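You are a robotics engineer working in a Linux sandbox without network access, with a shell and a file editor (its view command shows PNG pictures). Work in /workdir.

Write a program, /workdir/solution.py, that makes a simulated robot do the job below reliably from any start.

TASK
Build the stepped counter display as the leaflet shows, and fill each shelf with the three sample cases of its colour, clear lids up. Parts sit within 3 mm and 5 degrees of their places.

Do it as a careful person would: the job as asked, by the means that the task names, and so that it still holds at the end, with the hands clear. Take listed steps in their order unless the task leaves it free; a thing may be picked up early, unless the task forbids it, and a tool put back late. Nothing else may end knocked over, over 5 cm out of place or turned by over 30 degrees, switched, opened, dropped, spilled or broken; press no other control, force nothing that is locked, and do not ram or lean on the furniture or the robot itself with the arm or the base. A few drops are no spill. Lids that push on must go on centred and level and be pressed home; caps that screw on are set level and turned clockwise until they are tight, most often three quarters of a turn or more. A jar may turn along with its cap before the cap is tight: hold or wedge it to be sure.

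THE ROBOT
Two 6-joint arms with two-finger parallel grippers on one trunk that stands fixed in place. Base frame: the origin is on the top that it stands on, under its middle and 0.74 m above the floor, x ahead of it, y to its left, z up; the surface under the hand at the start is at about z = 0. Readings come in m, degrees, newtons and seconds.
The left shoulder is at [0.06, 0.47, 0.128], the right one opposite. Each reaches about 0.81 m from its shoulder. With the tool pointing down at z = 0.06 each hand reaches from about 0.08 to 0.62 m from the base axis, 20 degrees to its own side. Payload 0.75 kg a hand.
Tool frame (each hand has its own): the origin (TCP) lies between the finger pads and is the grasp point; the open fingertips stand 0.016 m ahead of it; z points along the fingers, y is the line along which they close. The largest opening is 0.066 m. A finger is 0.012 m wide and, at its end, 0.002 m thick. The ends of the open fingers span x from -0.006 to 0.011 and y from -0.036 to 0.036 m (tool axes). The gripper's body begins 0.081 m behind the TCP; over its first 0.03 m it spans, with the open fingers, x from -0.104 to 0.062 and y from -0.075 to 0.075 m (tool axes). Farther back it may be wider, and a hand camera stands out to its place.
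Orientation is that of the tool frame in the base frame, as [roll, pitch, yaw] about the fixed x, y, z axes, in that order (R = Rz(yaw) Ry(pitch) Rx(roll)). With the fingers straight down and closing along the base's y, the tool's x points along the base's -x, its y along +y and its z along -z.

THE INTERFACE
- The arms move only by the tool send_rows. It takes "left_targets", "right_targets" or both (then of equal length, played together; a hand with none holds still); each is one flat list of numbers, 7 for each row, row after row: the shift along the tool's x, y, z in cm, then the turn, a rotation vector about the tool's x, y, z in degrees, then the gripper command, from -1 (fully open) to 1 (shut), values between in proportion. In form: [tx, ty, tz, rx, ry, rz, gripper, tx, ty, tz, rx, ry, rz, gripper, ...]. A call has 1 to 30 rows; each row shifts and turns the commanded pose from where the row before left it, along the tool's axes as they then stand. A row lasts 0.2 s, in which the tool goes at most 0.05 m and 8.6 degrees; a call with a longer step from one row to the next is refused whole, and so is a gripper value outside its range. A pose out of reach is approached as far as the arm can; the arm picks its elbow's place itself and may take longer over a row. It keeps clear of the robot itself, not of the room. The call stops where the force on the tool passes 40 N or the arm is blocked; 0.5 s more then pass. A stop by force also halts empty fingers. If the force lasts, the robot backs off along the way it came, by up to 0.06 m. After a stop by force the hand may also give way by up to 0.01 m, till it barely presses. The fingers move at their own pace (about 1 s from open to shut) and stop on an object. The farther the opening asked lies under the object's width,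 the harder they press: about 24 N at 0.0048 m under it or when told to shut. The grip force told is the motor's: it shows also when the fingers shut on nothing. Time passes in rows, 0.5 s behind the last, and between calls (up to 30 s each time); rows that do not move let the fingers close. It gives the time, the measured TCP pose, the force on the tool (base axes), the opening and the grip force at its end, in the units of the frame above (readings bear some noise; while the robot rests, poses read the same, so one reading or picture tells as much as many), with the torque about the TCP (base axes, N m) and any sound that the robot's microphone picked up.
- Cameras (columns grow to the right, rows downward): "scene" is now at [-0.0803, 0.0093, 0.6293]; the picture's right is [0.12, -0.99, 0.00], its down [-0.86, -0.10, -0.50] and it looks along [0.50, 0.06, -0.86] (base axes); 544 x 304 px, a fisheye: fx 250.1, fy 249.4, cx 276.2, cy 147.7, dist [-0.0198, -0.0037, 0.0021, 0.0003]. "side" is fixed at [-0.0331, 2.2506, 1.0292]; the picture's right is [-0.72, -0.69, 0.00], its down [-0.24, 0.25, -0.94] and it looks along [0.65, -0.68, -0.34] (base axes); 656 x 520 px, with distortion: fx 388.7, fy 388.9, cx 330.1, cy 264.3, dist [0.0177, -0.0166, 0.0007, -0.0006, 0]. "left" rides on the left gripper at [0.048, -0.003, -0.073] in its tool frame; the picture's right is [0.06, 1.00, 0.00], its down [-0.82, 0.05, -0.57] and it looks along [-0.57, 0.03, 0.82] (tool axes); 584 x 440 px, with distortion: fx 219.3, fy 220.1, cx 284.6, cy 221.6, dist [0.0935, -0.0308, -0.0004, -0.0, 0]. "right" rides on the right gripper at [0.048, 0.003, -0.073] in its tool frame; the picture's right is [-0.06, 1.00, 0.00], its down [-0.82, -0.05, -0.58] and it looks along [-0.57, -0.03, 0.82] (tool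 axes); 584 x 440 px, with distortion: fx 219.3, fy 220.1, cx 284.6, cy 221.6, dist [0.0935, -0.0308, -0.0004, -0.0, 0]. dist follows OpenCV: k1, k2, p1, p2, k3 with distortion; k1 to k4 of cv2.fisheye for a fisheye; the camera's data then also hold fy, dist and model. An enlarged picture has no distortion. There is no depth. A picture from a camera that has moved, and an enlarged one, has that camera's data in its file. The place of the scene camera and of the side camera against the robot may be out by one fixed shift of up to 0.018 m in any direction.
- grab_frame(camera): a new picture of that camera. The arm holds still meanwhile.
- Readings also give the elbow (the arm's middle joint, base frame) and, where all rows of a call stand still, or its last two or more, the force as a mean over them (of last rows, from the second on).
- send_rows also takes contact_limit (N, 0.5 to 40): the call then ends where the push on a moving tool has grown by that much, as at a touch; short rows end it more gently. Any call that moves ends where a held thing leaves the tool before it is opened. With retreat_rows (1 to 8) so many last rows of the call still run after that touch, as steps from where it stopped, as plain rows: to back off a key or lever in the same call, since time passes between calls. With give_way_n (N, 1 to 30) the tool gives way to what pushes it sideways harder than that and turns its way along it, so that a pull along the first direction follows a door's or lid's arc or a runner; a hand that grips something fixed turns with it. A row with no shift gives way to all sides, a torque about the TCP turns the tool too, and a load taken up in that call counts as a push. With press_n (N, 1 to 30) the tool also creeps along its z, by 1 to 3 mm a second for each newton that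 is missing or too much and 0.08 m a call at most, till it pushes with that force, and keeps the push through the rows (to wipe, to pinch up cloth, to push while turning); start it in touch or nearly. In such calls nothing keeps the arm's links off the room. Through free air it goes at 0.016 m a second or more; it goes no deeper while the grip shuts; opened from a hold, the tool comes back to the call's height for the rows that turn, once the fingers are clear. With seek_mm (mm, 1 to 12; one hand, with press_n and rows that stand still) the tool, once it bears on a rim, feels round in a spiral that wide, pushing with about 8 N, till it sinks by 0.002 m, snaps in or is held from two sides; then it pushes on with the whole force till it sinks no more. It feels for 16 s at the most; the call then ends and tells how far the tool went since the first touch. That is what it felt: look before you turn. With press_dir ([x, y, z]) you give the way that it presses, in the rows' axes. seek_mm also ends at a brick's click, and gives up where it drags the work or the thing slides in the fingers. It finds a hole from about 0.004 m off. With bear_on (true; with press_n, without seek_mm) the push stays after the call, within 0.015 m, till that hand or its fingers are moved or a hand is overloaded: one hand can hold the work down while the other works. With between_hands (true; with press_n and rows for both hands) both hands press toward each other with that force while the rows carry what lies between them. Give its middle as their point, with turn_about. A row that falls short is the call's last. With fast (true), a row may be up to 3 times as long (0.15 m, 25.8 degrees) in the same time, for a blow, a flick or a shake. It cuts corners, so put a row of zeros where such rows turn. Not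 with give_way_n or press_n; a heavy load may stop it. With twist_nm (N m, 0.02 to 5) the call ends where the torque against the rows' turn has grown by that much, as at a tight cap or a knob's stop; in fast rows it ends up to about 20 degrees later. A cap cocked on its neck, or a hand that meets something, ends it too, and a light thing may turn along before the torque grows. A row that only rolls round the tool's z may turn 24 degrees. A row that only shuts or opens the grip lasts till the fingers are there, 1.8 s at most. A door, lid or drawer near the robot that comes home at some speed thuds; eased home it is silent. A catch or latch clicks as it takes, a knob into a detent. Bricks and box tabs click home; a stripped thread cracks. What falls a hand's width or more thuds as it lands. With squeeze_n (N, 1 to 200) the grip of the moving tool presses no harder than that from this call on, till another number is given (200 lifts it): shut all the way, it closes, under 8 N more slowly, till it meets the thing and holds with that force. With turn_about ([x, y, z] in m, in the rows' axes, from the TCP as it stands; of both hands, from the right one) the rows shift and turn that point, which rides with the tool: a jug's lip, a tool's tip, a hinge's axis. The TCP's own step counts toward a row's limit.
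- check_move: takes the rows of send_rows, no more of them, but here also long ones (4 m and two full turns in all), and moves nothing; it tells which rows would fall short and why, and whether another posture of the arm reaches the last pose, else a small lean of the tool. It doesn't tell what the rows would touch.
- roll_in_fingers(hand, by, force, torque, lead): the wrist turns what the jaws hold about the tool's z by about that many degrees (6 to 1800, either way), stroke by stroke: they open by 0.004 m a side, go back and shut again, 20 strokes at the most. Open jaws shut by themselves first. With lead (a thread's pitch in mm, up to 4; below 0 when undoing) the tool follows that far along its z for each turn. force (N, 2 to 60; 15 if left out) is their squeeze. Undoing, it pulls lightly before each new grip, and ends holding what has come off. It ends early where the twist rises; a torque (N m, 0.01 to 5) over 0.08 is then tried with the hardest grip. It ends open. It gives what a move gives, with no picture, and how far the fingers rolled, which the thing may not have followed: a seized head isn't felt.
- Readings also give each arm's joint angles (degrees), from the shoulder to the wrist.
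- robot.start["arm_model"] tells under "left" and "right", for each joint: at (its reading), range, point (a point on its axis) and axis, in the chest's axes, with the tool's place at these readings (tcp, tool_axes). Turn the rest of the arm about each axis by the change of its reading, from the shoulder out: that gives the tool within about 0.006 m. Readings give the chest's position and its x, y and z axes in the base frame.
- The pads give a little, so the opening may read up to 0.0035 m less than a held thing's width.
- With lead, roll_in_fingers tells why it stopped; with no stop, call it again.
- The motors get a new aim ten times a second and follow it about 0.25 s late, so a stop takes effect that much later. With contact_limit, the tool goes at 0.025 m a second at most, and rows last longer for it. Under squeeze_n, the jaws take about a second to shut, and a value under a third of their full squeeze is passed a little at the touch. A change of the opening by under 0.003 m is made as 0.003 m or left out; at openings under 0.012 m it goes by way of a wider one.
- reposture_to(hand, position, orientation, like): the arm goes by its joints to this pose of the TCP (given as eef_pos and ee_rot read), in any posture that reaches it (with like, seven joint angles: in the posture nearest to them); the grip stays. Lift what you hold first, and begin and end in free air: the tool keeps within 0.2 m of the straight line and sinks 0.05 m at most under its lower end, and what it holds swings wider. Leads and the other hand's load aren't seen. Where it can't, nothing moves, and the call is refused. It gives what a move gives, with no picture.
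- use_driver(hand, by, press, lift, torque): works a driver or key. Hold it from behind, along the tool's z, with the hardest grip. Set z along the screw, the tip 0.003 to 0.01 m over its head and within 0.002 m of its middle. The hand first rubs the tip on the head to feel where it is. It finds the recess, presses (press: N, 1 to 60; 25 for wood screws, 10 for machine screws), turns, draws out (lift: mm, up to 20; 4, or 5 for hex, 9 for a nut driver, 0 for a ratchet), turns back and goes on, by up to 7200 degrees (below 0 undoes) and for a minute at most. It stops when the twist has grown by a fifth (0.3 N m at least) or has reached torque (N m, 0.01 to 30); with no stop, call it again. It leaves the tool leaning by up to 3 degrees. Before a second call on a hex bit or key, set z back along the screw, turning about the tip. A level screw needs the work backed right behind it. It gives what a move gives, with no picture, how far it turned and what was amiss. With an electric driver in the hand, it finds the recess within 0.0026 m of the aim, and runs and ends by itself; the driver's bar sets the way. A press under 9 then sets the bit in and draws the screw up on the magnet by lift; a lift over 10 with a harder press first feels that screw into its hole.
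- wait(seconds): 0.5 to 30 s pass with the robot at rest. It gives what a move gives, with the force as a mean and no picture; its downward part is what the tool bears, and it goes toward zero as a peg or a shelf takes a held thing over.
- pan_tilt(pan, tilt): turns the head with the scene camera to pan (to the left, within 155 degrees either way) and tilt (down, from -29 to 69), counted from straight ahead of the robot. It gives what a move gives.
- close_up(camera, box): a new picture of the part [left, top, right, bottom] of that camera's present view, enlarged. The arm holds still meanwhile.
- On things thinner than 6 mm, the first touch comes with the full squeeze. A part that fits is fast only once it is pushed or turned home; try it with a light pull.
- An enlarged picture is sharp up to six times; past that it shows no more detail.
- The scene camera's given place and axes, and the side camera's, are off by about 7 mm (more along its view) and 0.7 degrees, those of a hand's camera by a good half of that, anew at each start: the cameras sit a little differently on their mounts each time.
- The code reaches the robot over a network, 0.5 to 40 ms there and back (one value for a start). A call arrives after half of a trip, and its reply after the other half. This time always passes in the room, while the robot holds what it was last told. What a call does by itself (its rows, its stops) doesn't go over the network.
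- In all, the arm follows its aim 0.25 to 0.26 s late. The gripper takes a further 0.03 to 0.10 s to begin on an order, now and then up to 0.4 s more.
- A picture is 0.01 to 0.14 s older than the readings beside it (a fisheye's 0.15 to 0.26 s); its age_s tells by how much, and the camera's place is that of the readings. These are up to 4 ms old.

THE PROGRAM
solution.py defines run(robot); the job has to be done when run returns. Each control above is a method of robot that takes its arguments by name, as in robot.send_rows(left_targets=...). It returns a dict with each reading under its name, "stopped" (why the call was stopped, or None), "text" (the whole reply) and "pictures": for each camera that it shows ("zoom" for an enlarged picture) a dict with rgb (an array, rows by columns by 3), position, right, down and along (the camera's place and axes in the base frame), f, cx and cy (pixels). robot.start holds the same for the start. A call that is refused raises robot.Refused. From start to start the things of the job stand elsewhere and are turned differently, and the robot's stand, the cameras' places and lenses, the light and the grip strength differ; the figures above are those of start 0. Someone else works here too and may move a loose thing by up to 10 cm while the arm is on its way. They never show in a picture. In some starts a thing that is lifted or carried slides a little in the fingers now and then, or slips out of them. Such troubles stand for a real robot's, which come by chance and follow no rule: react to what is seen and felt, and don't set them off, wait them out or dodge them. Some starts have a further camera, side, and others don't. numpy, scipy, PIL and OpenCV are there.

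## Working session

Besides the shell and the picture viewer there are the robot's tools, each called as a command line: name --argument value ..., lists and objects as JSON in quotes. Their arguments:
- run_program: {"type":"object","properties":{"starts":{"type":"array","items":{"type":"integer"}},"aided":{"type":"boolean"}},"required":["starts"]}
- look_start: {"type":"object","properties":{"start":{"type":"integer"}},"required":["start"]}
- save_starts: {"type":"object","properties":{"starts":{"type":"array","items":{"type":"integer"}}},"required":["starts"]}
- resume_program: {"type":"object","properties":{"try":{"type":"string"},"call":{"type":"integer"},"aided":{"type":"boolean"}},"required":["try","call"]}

Start 0 reads:
time: 0.0
left_eef_pos: [0.2991, 0.1885, 0.2896]
left_ee_rot: [179.4, -0.6, 179.9]
left_force: [0.0, -0.2, 0.3]
left_ft_torque: [-0.07, -0.02, -0.03]
left_gripper_width: 0.066
left_finger_force: 0.0
left_joint angles: [49.6, 3.9, 0.0, 73.3, 0.1, 103.7, 49.5]
left_elbow: [0.1121, 0.409, 0.4228]
right_eef_pos: [0.3473, -0.0635, 0.2314]
right_ee_rot: [-179.2, -0.6, -179.8]
right_force: [1.4, -0.1, -0.9]
right_ft_torque: [0.03, 0.04, -0.01]
right_gripper_width: 0.066
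right_finger_force: 0.2
right_joint angles: [54.7, 33.0, 0.0, 40.7, 0.0, 107.3, 54.5]
right_elbow: [0.183, -0.2959, 0.3469]
chest position: [0.0, 0.0001, 0.1281]
chest axes: [[1.0, 0.0, 0.0], [0.0, 1.0, 0.0], [0.0, 0.0, 1.0]]
head pan, tilt: [6.7, 59.7]
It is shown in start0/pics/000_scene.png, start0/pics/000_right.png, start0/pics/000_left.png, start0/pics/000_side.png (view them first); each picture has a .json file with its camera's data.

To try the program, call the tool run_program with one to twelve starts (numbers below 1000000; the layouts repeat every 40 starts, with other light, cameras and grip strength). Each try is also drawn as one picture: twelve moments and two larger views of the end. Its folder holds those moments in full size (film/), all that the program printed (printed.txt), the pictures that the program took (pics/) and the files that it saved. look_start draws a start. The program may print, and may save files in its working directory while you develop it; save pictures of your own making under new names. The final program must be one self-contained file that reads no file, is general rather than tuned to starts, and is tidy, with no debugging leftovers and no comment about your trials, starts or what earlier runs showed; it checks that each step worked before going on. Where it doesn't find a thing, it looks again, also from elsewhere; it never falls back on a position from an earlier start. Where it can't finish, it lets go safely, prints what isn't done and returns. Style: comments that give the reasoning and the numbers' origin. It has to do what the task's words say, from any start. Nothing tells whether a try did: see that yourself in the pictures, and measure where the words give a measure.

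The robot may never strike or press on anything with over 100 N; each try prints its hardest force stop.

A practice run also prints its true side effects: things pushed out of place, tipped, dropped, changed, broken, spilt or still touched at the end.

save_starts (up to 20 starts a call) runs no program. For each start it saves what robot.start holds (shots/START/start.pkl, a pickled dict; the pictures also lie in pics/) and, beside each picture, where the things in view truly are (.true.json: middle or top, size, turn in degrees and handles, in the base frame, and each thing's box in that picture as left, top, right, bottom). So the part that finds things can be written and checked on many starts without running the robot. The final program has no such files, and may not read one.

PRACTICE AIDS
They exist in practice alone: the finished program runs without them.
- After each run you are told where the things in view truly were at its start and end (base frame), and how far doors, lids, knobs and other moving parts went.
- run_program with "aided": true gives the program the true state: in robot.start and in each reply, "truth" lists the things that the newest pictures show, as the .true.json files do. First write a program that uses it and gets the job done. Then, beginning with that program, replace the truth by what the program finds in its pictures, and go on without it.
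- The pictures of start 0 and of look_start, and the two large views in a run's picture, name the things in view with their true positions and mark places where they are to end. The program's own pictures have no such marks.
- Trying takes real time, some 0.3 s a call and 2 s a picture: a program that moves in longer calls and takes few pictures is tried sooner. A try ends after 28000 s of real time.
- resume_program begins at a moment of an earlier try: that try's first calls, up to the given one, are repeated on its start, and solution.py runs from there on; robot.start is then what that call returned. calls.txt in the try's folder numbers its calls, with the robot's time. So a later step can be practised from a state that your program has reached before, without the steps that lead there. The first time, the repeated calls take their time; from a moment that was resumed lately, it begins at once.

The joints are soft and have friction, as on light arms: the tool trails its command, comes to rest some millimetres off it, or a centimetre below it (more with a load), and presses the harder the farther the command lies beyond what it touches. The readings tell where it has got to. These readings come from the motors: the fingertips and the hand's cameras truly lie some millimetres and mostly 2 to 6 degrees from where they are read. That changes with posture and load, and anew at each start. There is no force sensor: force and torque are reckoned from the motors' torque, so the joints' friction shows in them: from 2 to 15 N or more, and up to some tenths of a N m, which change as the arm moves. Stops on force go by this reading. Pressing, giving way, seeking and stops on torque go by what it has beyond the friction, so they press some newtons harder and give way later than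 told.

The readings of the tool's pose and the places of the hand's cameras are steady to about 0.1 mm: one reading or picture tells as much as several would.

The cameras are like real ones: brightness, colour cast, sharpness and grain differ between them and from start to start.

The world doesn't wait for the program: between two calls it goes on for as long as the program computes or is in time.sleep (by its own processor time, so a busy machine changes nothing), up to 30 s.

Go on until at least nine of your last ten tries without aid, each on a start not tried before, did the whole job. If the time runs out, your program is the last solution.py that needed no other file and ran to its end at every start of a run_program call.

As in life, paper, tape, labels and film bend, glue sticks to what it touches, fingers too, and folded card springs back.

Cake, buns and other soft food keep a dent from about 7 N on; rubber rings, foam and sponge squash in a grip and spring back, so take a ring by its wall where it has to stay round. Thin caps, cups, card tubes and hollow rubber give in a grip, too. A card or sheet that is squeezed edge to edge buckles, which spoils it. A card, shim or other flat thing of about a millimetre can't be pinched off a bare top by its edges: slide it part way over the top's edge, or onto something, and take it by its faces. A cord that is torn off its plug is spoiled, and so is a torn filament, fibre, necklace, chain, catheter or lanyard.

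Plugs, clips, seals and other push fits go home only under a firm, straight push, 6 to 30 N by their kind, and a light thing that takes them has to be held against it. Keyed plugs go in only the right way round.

```bash
cd /workdir; ls -laR . | head -50; cat start0/pics/*.json; nproc; free -g; python3 -c "import cv2, scipy, numpy; print(cv2.__version__, scipy.__version__, numpy.__version__)"; python3 --version
```

```text
.:
total 16
drwxr-xr-x  4 agent agent 4096 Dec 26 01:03 .
drwxr-xr-x 22 root  root  4096 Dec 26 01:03 ..
drwxr-xr-x  2 agent agent 4096 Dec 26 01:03 pics
drwxr-xr-x  3 agent agent 4096 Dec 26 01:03 start0

./pics:
total 8
drwxr-xr-x 2 agent agent 4096 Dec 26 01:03 .
drwxr-xr-x 4 agent agent 4096 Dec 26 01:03 ..

./start0:
total 12
drwxr-xr-x 3 agent agent 4096 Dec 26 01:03 .
drwxr-xr-x 4 agent agent 4096 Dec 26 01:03 ..
drwxr-xr-x 2 agent agent 4096 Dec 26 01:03 pics

./start0/pics:
total 1308
drwxr-xr-x 2 agent agent   4096 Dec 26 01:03 .
drwxr-xr-x 3 agent agent   4096 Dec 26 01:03 ..
-rw-r--r-- 1 agent agent    274 Jan  1  1970 000_left.json
-rw-r--r-- 1 agent agent 326101 Jan  1  1970 000_left.png
-rw-r--r-- 1 agent agent    278 Jan  1  1970 000_right.json
-rw-r--r-- 1 agent agent 301872 Jan  1  1970 000_right.png
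-rw-r--r-- 1 agent agent    276 Jan  1  1970 000_scene.json
-rw-r--r-- 1 agent agent 257517 Jan  1  1970 000_scene.png
-rw-r--r-- 1 agent agent    277 Jan  1  1970 000_side.json
-rw-r--r-- 1 agent agent 424023 Jan  1  1970 000_side.png
{"position": [0.2514, 0.184, 0.3627], "right": [-0.0587, 0.9983, 0.0107], "down": [0.8225, 0.0423, 0.5672], "along": [0.5657, 0.0421, -0.8235], "f": 219.3, "cx": 284.6, "cy": 221.6, "fy": 220.1, "dist": [0.0935, -0.0308, -0.0004, -0.0, 0], "model": "radial", "age_s": 0.104}{"position": [0.3007, -0.0595, 0.3053], "right": [0.0552, 0.9983, -0.0151], "down": [0.8217, -0.0368, 0.5687], "along": [0.5672, -0.0439, -0.8225], "f": 219.3, "cx": 284.6, "cy": 221.6, "fy": 220.1, "dist": [0.0935, -0.0308, -0.0004, -0.0, 0], "model": "radial", "age_s": 0.104}{"position": [-0.0803, 0.0093, 0.6293], "right": [0.1161, -0.9932, 0.0], "down": [-0.8575, -0.1003, -0.5046], "along": [0.5012, 0.0586, -0.8634], "f": 250.1, "cx": 276.2, "cy": 147.7, "fy": 249.4, "dist": [-0.0198, -0.0037, 0.0021, 0.0003], "model": "fisheye", "age_s": 0.221}{"position": [-0.0331, 2.2506, 1.0292], "right": [-0.7211, -0.6929, 0.0], "down": [-0.2374, 0.247, -0.9395], "along": [0.651, -0.6774, -0.3426], "f": 388.7, "cx": 330.1, "cy": 264.3, "fy": 388.9, "dist": [0.0177, -0.0166, 0.0007, -0.0006, 0], "model": "radial", "age_s": 0.117}2
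               total        used        free      shared  buff/cache   available
Mem:               3           0           3           0           0           3
Swap:              0           0           0
4.12.0 1.16.1 2.3.5
Python 3.13.15
```

View /workdir/start0/pics/000_scene.png

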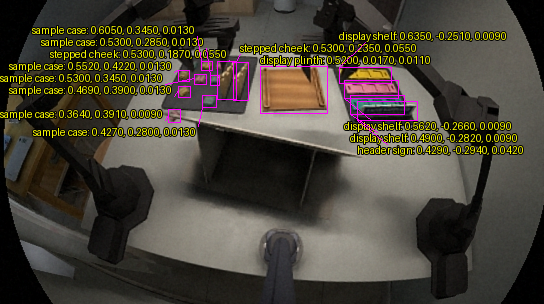

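View /workdir/start0/pics/000_right.png

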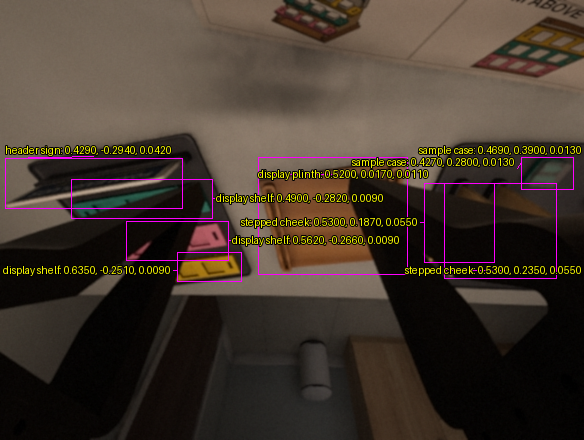

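View /workdir/start0/pics/000_left.png

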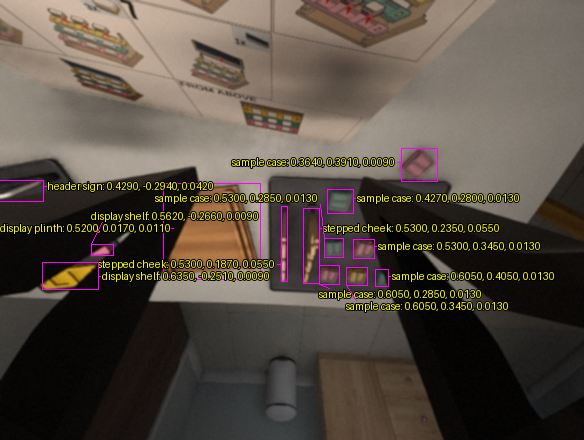

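View /workdir/start0/pics/000_side.png

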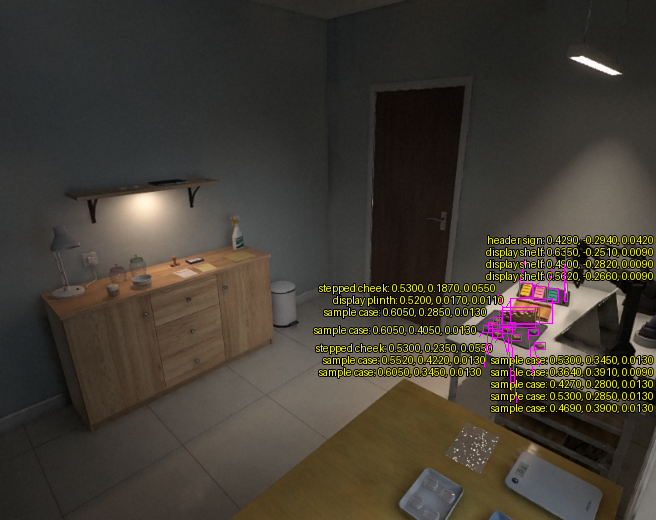

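save_starts --starts '[0,1,2,3,4,5,6,7,8,9,10,11,12,13,14,15,16,17,18,19]'

```text
shots/0: start.pkl, pics/000_scene.true.json, pics/000_right.true.json, pics/000_left.true.json, pics/000_side.true.json
shots/1: start.pkl, pics/000_scene.true.json, pics/000_right.true.json, pics/000_left.true.json, pics/000_side.true.json
shots/2: start.pkl, pics/000_scene.true.json, pics/000_right.true.json, pics/000_left.true.json, pics/000_side.true.json
shots/3: start.pkl, pics/000_scene.true.json, pics/000_right.true.json, pics/000_left.true.json, pics/000_side.true.json
shots/4: start.pkl, pics/000_scene.true.json, pics/000_right.true.json, pics/000_left.true.json, pics/000_side.true.json
shots/5: start.pkl, pics/000_scene.true.json, pics/000_right.true.json, pics/000_left.true.json, pics/000_side.true.json
shots/6: start.pkl, pics/000_scene.true.json, pics/000_right.true.json, pics/000_left.true.json, pics/000_side.true.json
shots/7: start.pkl, pics/000_scene.true.json, pics/000_right.true.json, pics/000_left.true.json, pics/000_side.true.json
shots/8: start.pkl, pics/000_scene.true.json, pics/000_right.true.json, pics/000_left.true.json, pics/000_side.true.json
shots/9: start.pkl, pics/000_scene.true.json, pics/000_right.true.json, pics/000_left.true.json, pics/000_side.true.json
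shots/10: start.pkl, pics/000_scene.true.json, pics/000_right.true.json, pics/000_left.true.json, pics/000_side.true.json
shots/11: start.pkl, pics/000_scene.true.json, pics/000_right.true.json, pics/000_left.true.json, pics/000_side.true.json
shots/12: start.pkl, pics/000_scene.true.json, pics/000_right.true.json, pics/000_left.true.json, pics/000_side.true.json
shots/13: start.pkl, pics/000_scene.true.json, pics/000_right.true.json, pics/000_left.true.json, pics/000_side.true.json
shots/14: start.pkl, pics/000_scene.true.json, pics/000_right.true.json, pics/000_left.true.json, pics/000_side.true.json
shots/15: start.pkl, pics/000_scene.true.json, pics/000_right.true.json, pics/000_left.true.json, pics/000_side.true.json
shots/16: start.pkl, pics/000_scene.true.json, pics/000_right.true.json, pics/000_left.true.json, pics/000_side.true.json
shots/17: start.pkl, pics/000_scene.true.json, pics/000_right.true.json, pics/000_left.true.json, pics/000_side.true.json
shots/18: start.pkl, pics/000_scene.true.json, pics/000_right.true.json, pics/000_left.true.json, pics/000_side.true.json
shots/19: start.pkl, pics/000_scene.true.json, pics/000_right.true.json, pics/000_left.true.json, pics/000_side.true.json
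```

look_start --start 1

```text
time: 0.0
left_eef_pos: [0.3576, 0.2153, 0.2124]
left_ee_rot: [179.4, -0.6, 179.8]
left_force: [0.5, -0.5, -0.4]
left_ft_torque: [0.02, 0.03, 0.0]
left_gripper_width: 0.066
left_finger_force: 0.1
left_joint angles: [40.6, 6.8, 0.0, 84.5, 0.0, 89.6, 40.4]
left_elbow: [0.1319, 0.4079, 0.419]
right_eef_pos: [0.3451, -0.0712, 0.2104]
right_ee_rot: [-179.3, -0.6, -179.7]
right_force: [-0.3, -0.2, 0.3]
right_ft_torque: [0.06, -0.01, -0.02]
right_gripper_width: 0.066
right_finger_force: 0.0
right_joint angles: [54.4, 29.0, 0.0, 51.6, 0.1, 100.3, 54.0]
right_elbow: [0.1749, -0.3091, 0.361]
chest position: [-0.0, -0.0, 0.128]
chest axes: [[1.0, 0.0, 0.0], [0.0, 1.0, 0.0], [0.0, 0.0, 1.0]]
head pan, tilt: [1.3, 63.4]
pictures: runs/002_start1/pics/000_scene.png, runs/002_start1/pics/000_right.png, runs/002_start1/pics/000_left.png, runs/002_start1/pics/000_side.png
```

```bash
cd /workdir; cat shots/0/pics/000_scene.true.json | python3 -m json.tool | tr -d ' \n' | sed 's/},{/},\n{/g'; echo; python3 -c "
import pickle
s=pickle.load(open('shots/0/start.pkl','rb'))
for k,v in s.items():
    if k=='pictures':
        for c,p in v.items(): print(c,{a:(b if a!='rgb' else b.shape) for a,b in p.items()})
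    else: print(k,v)
"; ls shots/0/pics; ls runs/*
```

```text
{"time_s":0.0,"things":[{"name":"displayplinth","centre":[0.52,0.017,0.011],"size":[0.206,0.192,0.021],"yaw":100.0,"tilt":0,"foot_top_z":[0.0,0.021],"box":[260,66,327,113]},
{"name":"steppedcheek","centre":[0.53,0.187,0.055],"size":[0.006,0.172,0.102],"yaw":90.0,"tilt":0,"foot_top_z":[0.004,0.106],"box":[233,62,248,100]},
{"name":"steppedcheek","centre":[0.53,0.235,0.055],"size":[0.006,0.172,0.102],"yaw":90.0,"tilt":0,"foot_top_z":[0.004,0.106],"box":[217,61,236,99]},
{"name":"displayshelf","centre":[0.562,-0.266,0.009],"size":[0.2,0.048,0.01],"yaw":102.0,"tilt":0,"foot_top_z":[0.004,0.014],"box":[344,80,398,98]},
{"name":"samplecase","centre":[0.53,0.345,0.013],"size":[0.035,0.035,0.018],"yaw":83.0,"tilt":0,"foot_top_z":[0.004,0.022],"box":[194,74,206,84]},
{"name":"samplecase","centre":[0.605,0.285,0.013],"size":[0.035,0.035,0.018],"yaw":83.0,"tilt":0,"foot_top_z":[0.004,0.022]},
{"name":"samplecase","centre":[0.364,0.391,0.009],"size":[0.035,0.035,0.018],"yaw":147.0,"tilt":0,"foot_top_z":[0.0,0.018],"box":[168,109,180,122]},
{"name":"displayshelf","centre":[0.49,-0.282,0.009],"size":[0.2,0.048,0.01],"yaw":102.0,"tilt":0,"foot_top_z":[0.004,0.014],"box":[350,95,404,114]},
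{"name":"samplecase","centre":[0.605,0.405,0.013],"size":[0.035,0.035,0.018],"yaw":93.0,"tilt":0,"foot_top_z":[0.004,0.022]},
{"name":"samplecase","centre":[0.427,0.28,0.013],"size":[0.035,0.035,0.018],"yaw":-6.0,"tilt":0,"foot_top_z":[0.004,0.022],"box":[202,95,216,107]},
{"name":"samplecase","centre":[0.53,0.285,0.013],"size":[0.035,0.035,0.018],"yaw":98.0,"tilt":0,"foot_top_z":[0.004,0.022],"box":[210,75,219,85]},
{"name":"displayshelf","centre":[0.635,-0.251,0.009],"size":[0.2,0.048,0.01],"yaw":102.0,"tilt":0,"foot_top_z":[0.004,0.014],"box":[339,67,391,83]},
{"name":"samplecase","centre":[0.469,0.39,0.013],"size":[0.035,0.035,0.018],"yaw":44.0,"tilt":0,"foot_top_z":[0.004,0.022],"box":[178,86,190,97]},
{"name":"samplecase","centre":[0.552,0.422,0.013],"size":[0.035,0.035,0.018],"yaw":163.0,"tilt":0,"foot_top_z":[0.004,0.022],"box":[178,70,189,81]},
{"name":"samplecase","centre":[0.605,0.345,0.013],"size":[0.035,0.035,0.018],"yaw":88.0,"tilt":0,"foot_top_z":[0.004,0.022],"box":[201,61,212,70]},
{"name":"headersign","centre":[0.429,-0.294,0.042],"size":[0.2,0.004,0.075],"yaw":102.0,"tilt":0,"foot_top_z":[0.004,0.079],"box":[357,101,417,120]}]}
stopped None
text time: 0.0
left_eef_pos: [0.2991, 0.1885, 0.2896]
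left_ee_rot: [179.4, -0.6, 179.9]
left_force: [0.0, -0.2, 0.3]
left_ft_torque: [-0.07, -0.02, -0.03]
left_gripper_width: 0.066
left_finger_force: 0.0
left_joint angles: [49.6, 3.9, 0.0, 73.3, 0.1, 103.7, 49.5]
left_elbow: [0.1121, 0.409, 0.4228]
right_eef_pos: [0.3473, -0.0635, 0.2314]
right_ee_rot: [-179.2, -0.6, -179.8]
right_force: [1.4, -0.1, -0.9]
right_ft_torque: [0.03, 0.04, -0.01]
right_gripper_width: 0.066
right_finger_force: 0.2
right_joint angles: [54.7, 33.0, 0.0, 40.7, 0.0, 107.3, 54.5]
right_elbow: [0.183, -0.2959, 0.3469]
chest position: [0.0, 0.0001, 0.1281]
chest axes: [[1.0, 0.0, 0.0], [0.0, 1.0, 0.0], [0.0, 0.0, 1.0]]
head pan, tilt: [6.7, 59.7]
time 0.0
left_eef_pos [0.2991, 0.1885, 0.2896]
left_ee_rot [179.4, -0.6, 179.9]
left_force [0.0, -0.2, 0.3]
left_ft_torque [-0.07, -0.02, -0.03]
left_gripper_width 0.066
left_finger_force 0.0
left_joint angles [49.6, 3.9, 0.0, 73.3, 0.1, 103.7, 49.5]
left_elbow [0.1121, 0.409, 0.4228]
right_eef_pos [0.3473, -0.0635, 0.2314]
right_ee_rot [-179.2, -0.6, -179.8]
right_force [1.4, -0.1, -0.9]
right_ft_torque [0.03, 0.04, -0.01]
right_gripper_width 0.066
right_finger_force 0.2
right_joint angles [54.7, 33.0, 0.0, 40.7, 0.0, 107.3, 54.5]
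right_elbow [0.183, -0.2959, 0.3469]
chest position [0.0, 0.0001, 0.1281]
chest axes [[1.0, 0.0, 0.0], [0.0, 1.0, 0.0], [0.0, 0.0, 1.0]]
head pan, tilt [6.7, 59.7]
scene {'position': array([-0.0803,  0.0093,  0.6293]), 'right': array([ 0.1161, -0.9932,  0.    ]), 'down': array([-0.8575, -0.1003, -0.5046]), 'along': array([ 0.5012,  0.0586, -0.8634]), 'f': 250.1, 'cx': 276.2, 'cy': 147.7, 'fy': 249.4, 'dist': array([-0.0198, -0.0037,  0.0021,  0.0003]), 'model': 'fisheye', 'age_s': 0.221, 'rgb': (304, 544, 3)}
right {'position': array([ 0.3007, -0.0595,  0.3053]), 'right': array([ 0.0552,  0.9983, -0.0151]), 'down': array([ 0.8217, -0.0368,  0.5687]), 'along': array([ 0.5672, -0.0439, -0.8225]), 'f': 219.3, 'cx': 284.6, 'cy': 221.6, 'fy': 220.1, 'dist': array([ 0.0935, -0.0308, -0.0004, -0.    ,  0.    ]), 'model': 'radial', 'age_s': 0.104, 'rgb': (440, 584, 3)}
left {'position': array([0.2514, 0.184 , 0.3627]), 'right': array([-0.0587,  0.9983,  0.0107]), 'down': array([0.8225, 0.0423, 0.5672]), 'along': array([ 0.5657,  0.0421, -0.8235]), 'f': 219.3, 'cx': 284.6, 'cy': 221.6, 'fy': 220.1, 'dist': array([ 0.0935, -0.0308, -0.0004, -0.    ,  0.    ]), 'model': 'radial', 'age_s': 0.104, 'rgb': (440, 584, 3)}
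side {'position': array([-0.0331,  2.2506,  1.0292]), 'right': array([-0.7211, -0.6929,  0.    ]), 'down': array([-0.2374,  0.247 , -0.9395]), 'along': array([ 0.651 , -0.6774, -0.3426]), 'f': 388.7, 'cx': 330.1, 'cy': 264.3, 'fy': 388.9, 'dist': array([ 0.0177, -0.0166,  0.0007, -0.0006,  0.    ]), 'model': 'radial', 'age_s': 0.117, 'rgb': (520, 656, 3)}
arm_model {'left': {'at': [49.61, 3.92, 0.0, 73.33, 0.11, 103.67, 49.48], 'range': [[-175.0, 175.0], [-104.0, 70.0], [0.0, 0.0], [2.0, 178.0], [-175.0, 175.0], [-105.0, 126.0], [-175.0, 175.0]], 'point': [[0.06, 0.47, -0.048], [0.06, 0.47, 0.0], [0.06, 0.47, 0.0], [0.1118, 0.4091, 0.2953], [0.2382, 0.2605, 0.3394], [0.3014, 0.1862, 0.3614], [0.3001, 0.1874, 0.2567]], 'axis': [[0.0, 0.0, -1.0], [0.7617, 0.648, 0.0], [0.0, 0.0, 0.0], [0.7617, 0.648, 0.0], [-0.632, 0.7429, -0.2206], [0.762, 0.6476, -0.0019], [0.0119, -0.0111, 0.9999]], 'slides': [False, False, False, False, False, False, False], 'tcp': [0.2991, 0.1885, 0.1617], 'tool_axes': [[-0.9999, 0.002, 0.0111], [0.0021, 0.9999, 0.011], [-0.0111, 0.0111, -0.9999]]}, 'right': {'at': [54.73, 33.01, 0.0, 40.72, 0.05, 107.27, 54.48], 'range': [[-175.0, 175.0], [-104.0, 70.0], [0.0, 0.0], [2.0, 178.0], [-175.0, 175.0], [-105.0, 126.0], [-175.0, 175.0]], 'point': [[0.06, -0.47, -0.048], [0.06, -0.47, 0.0], [0.06, -0.47, 0.0], [0.1832, -0.2958, 0.2192], [0.2941, -0.139, 0.2752], [0.3495, -0.0607, 0.3032], [0.3484, -0.0621, 0.1985]], 'axis': [[0.0, 0.0, 1.0], [-0.8164, 0.5774, 0.0], [0.0, 0.0, 0.0], [-0.8164, 0.5774, 0.0], [0.5543, 0.7838, 0.2801], [-0.8166, 0.5773, 0.0008], [-0.0107, -0.0138, -0.9998]], 'slides': [False, False, False, False, False, False, False], 'tcp': [0.3474, -0.0634, 0.1035], 'tool_axes': [[-0.9999, -0.0037, 0.0099], [-0.0039, 0.9999, -0.0137], [-0.0099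, -0.0138, -0.9999]]}}
000_left.json
000_left.png
000_left.true.json
000_right.json
000_right.png
000_right.true.json
000_scene.json
000_scene.png
000_scene.true.json
000_side.json
000_side.png
000_side.true.json
pics
```

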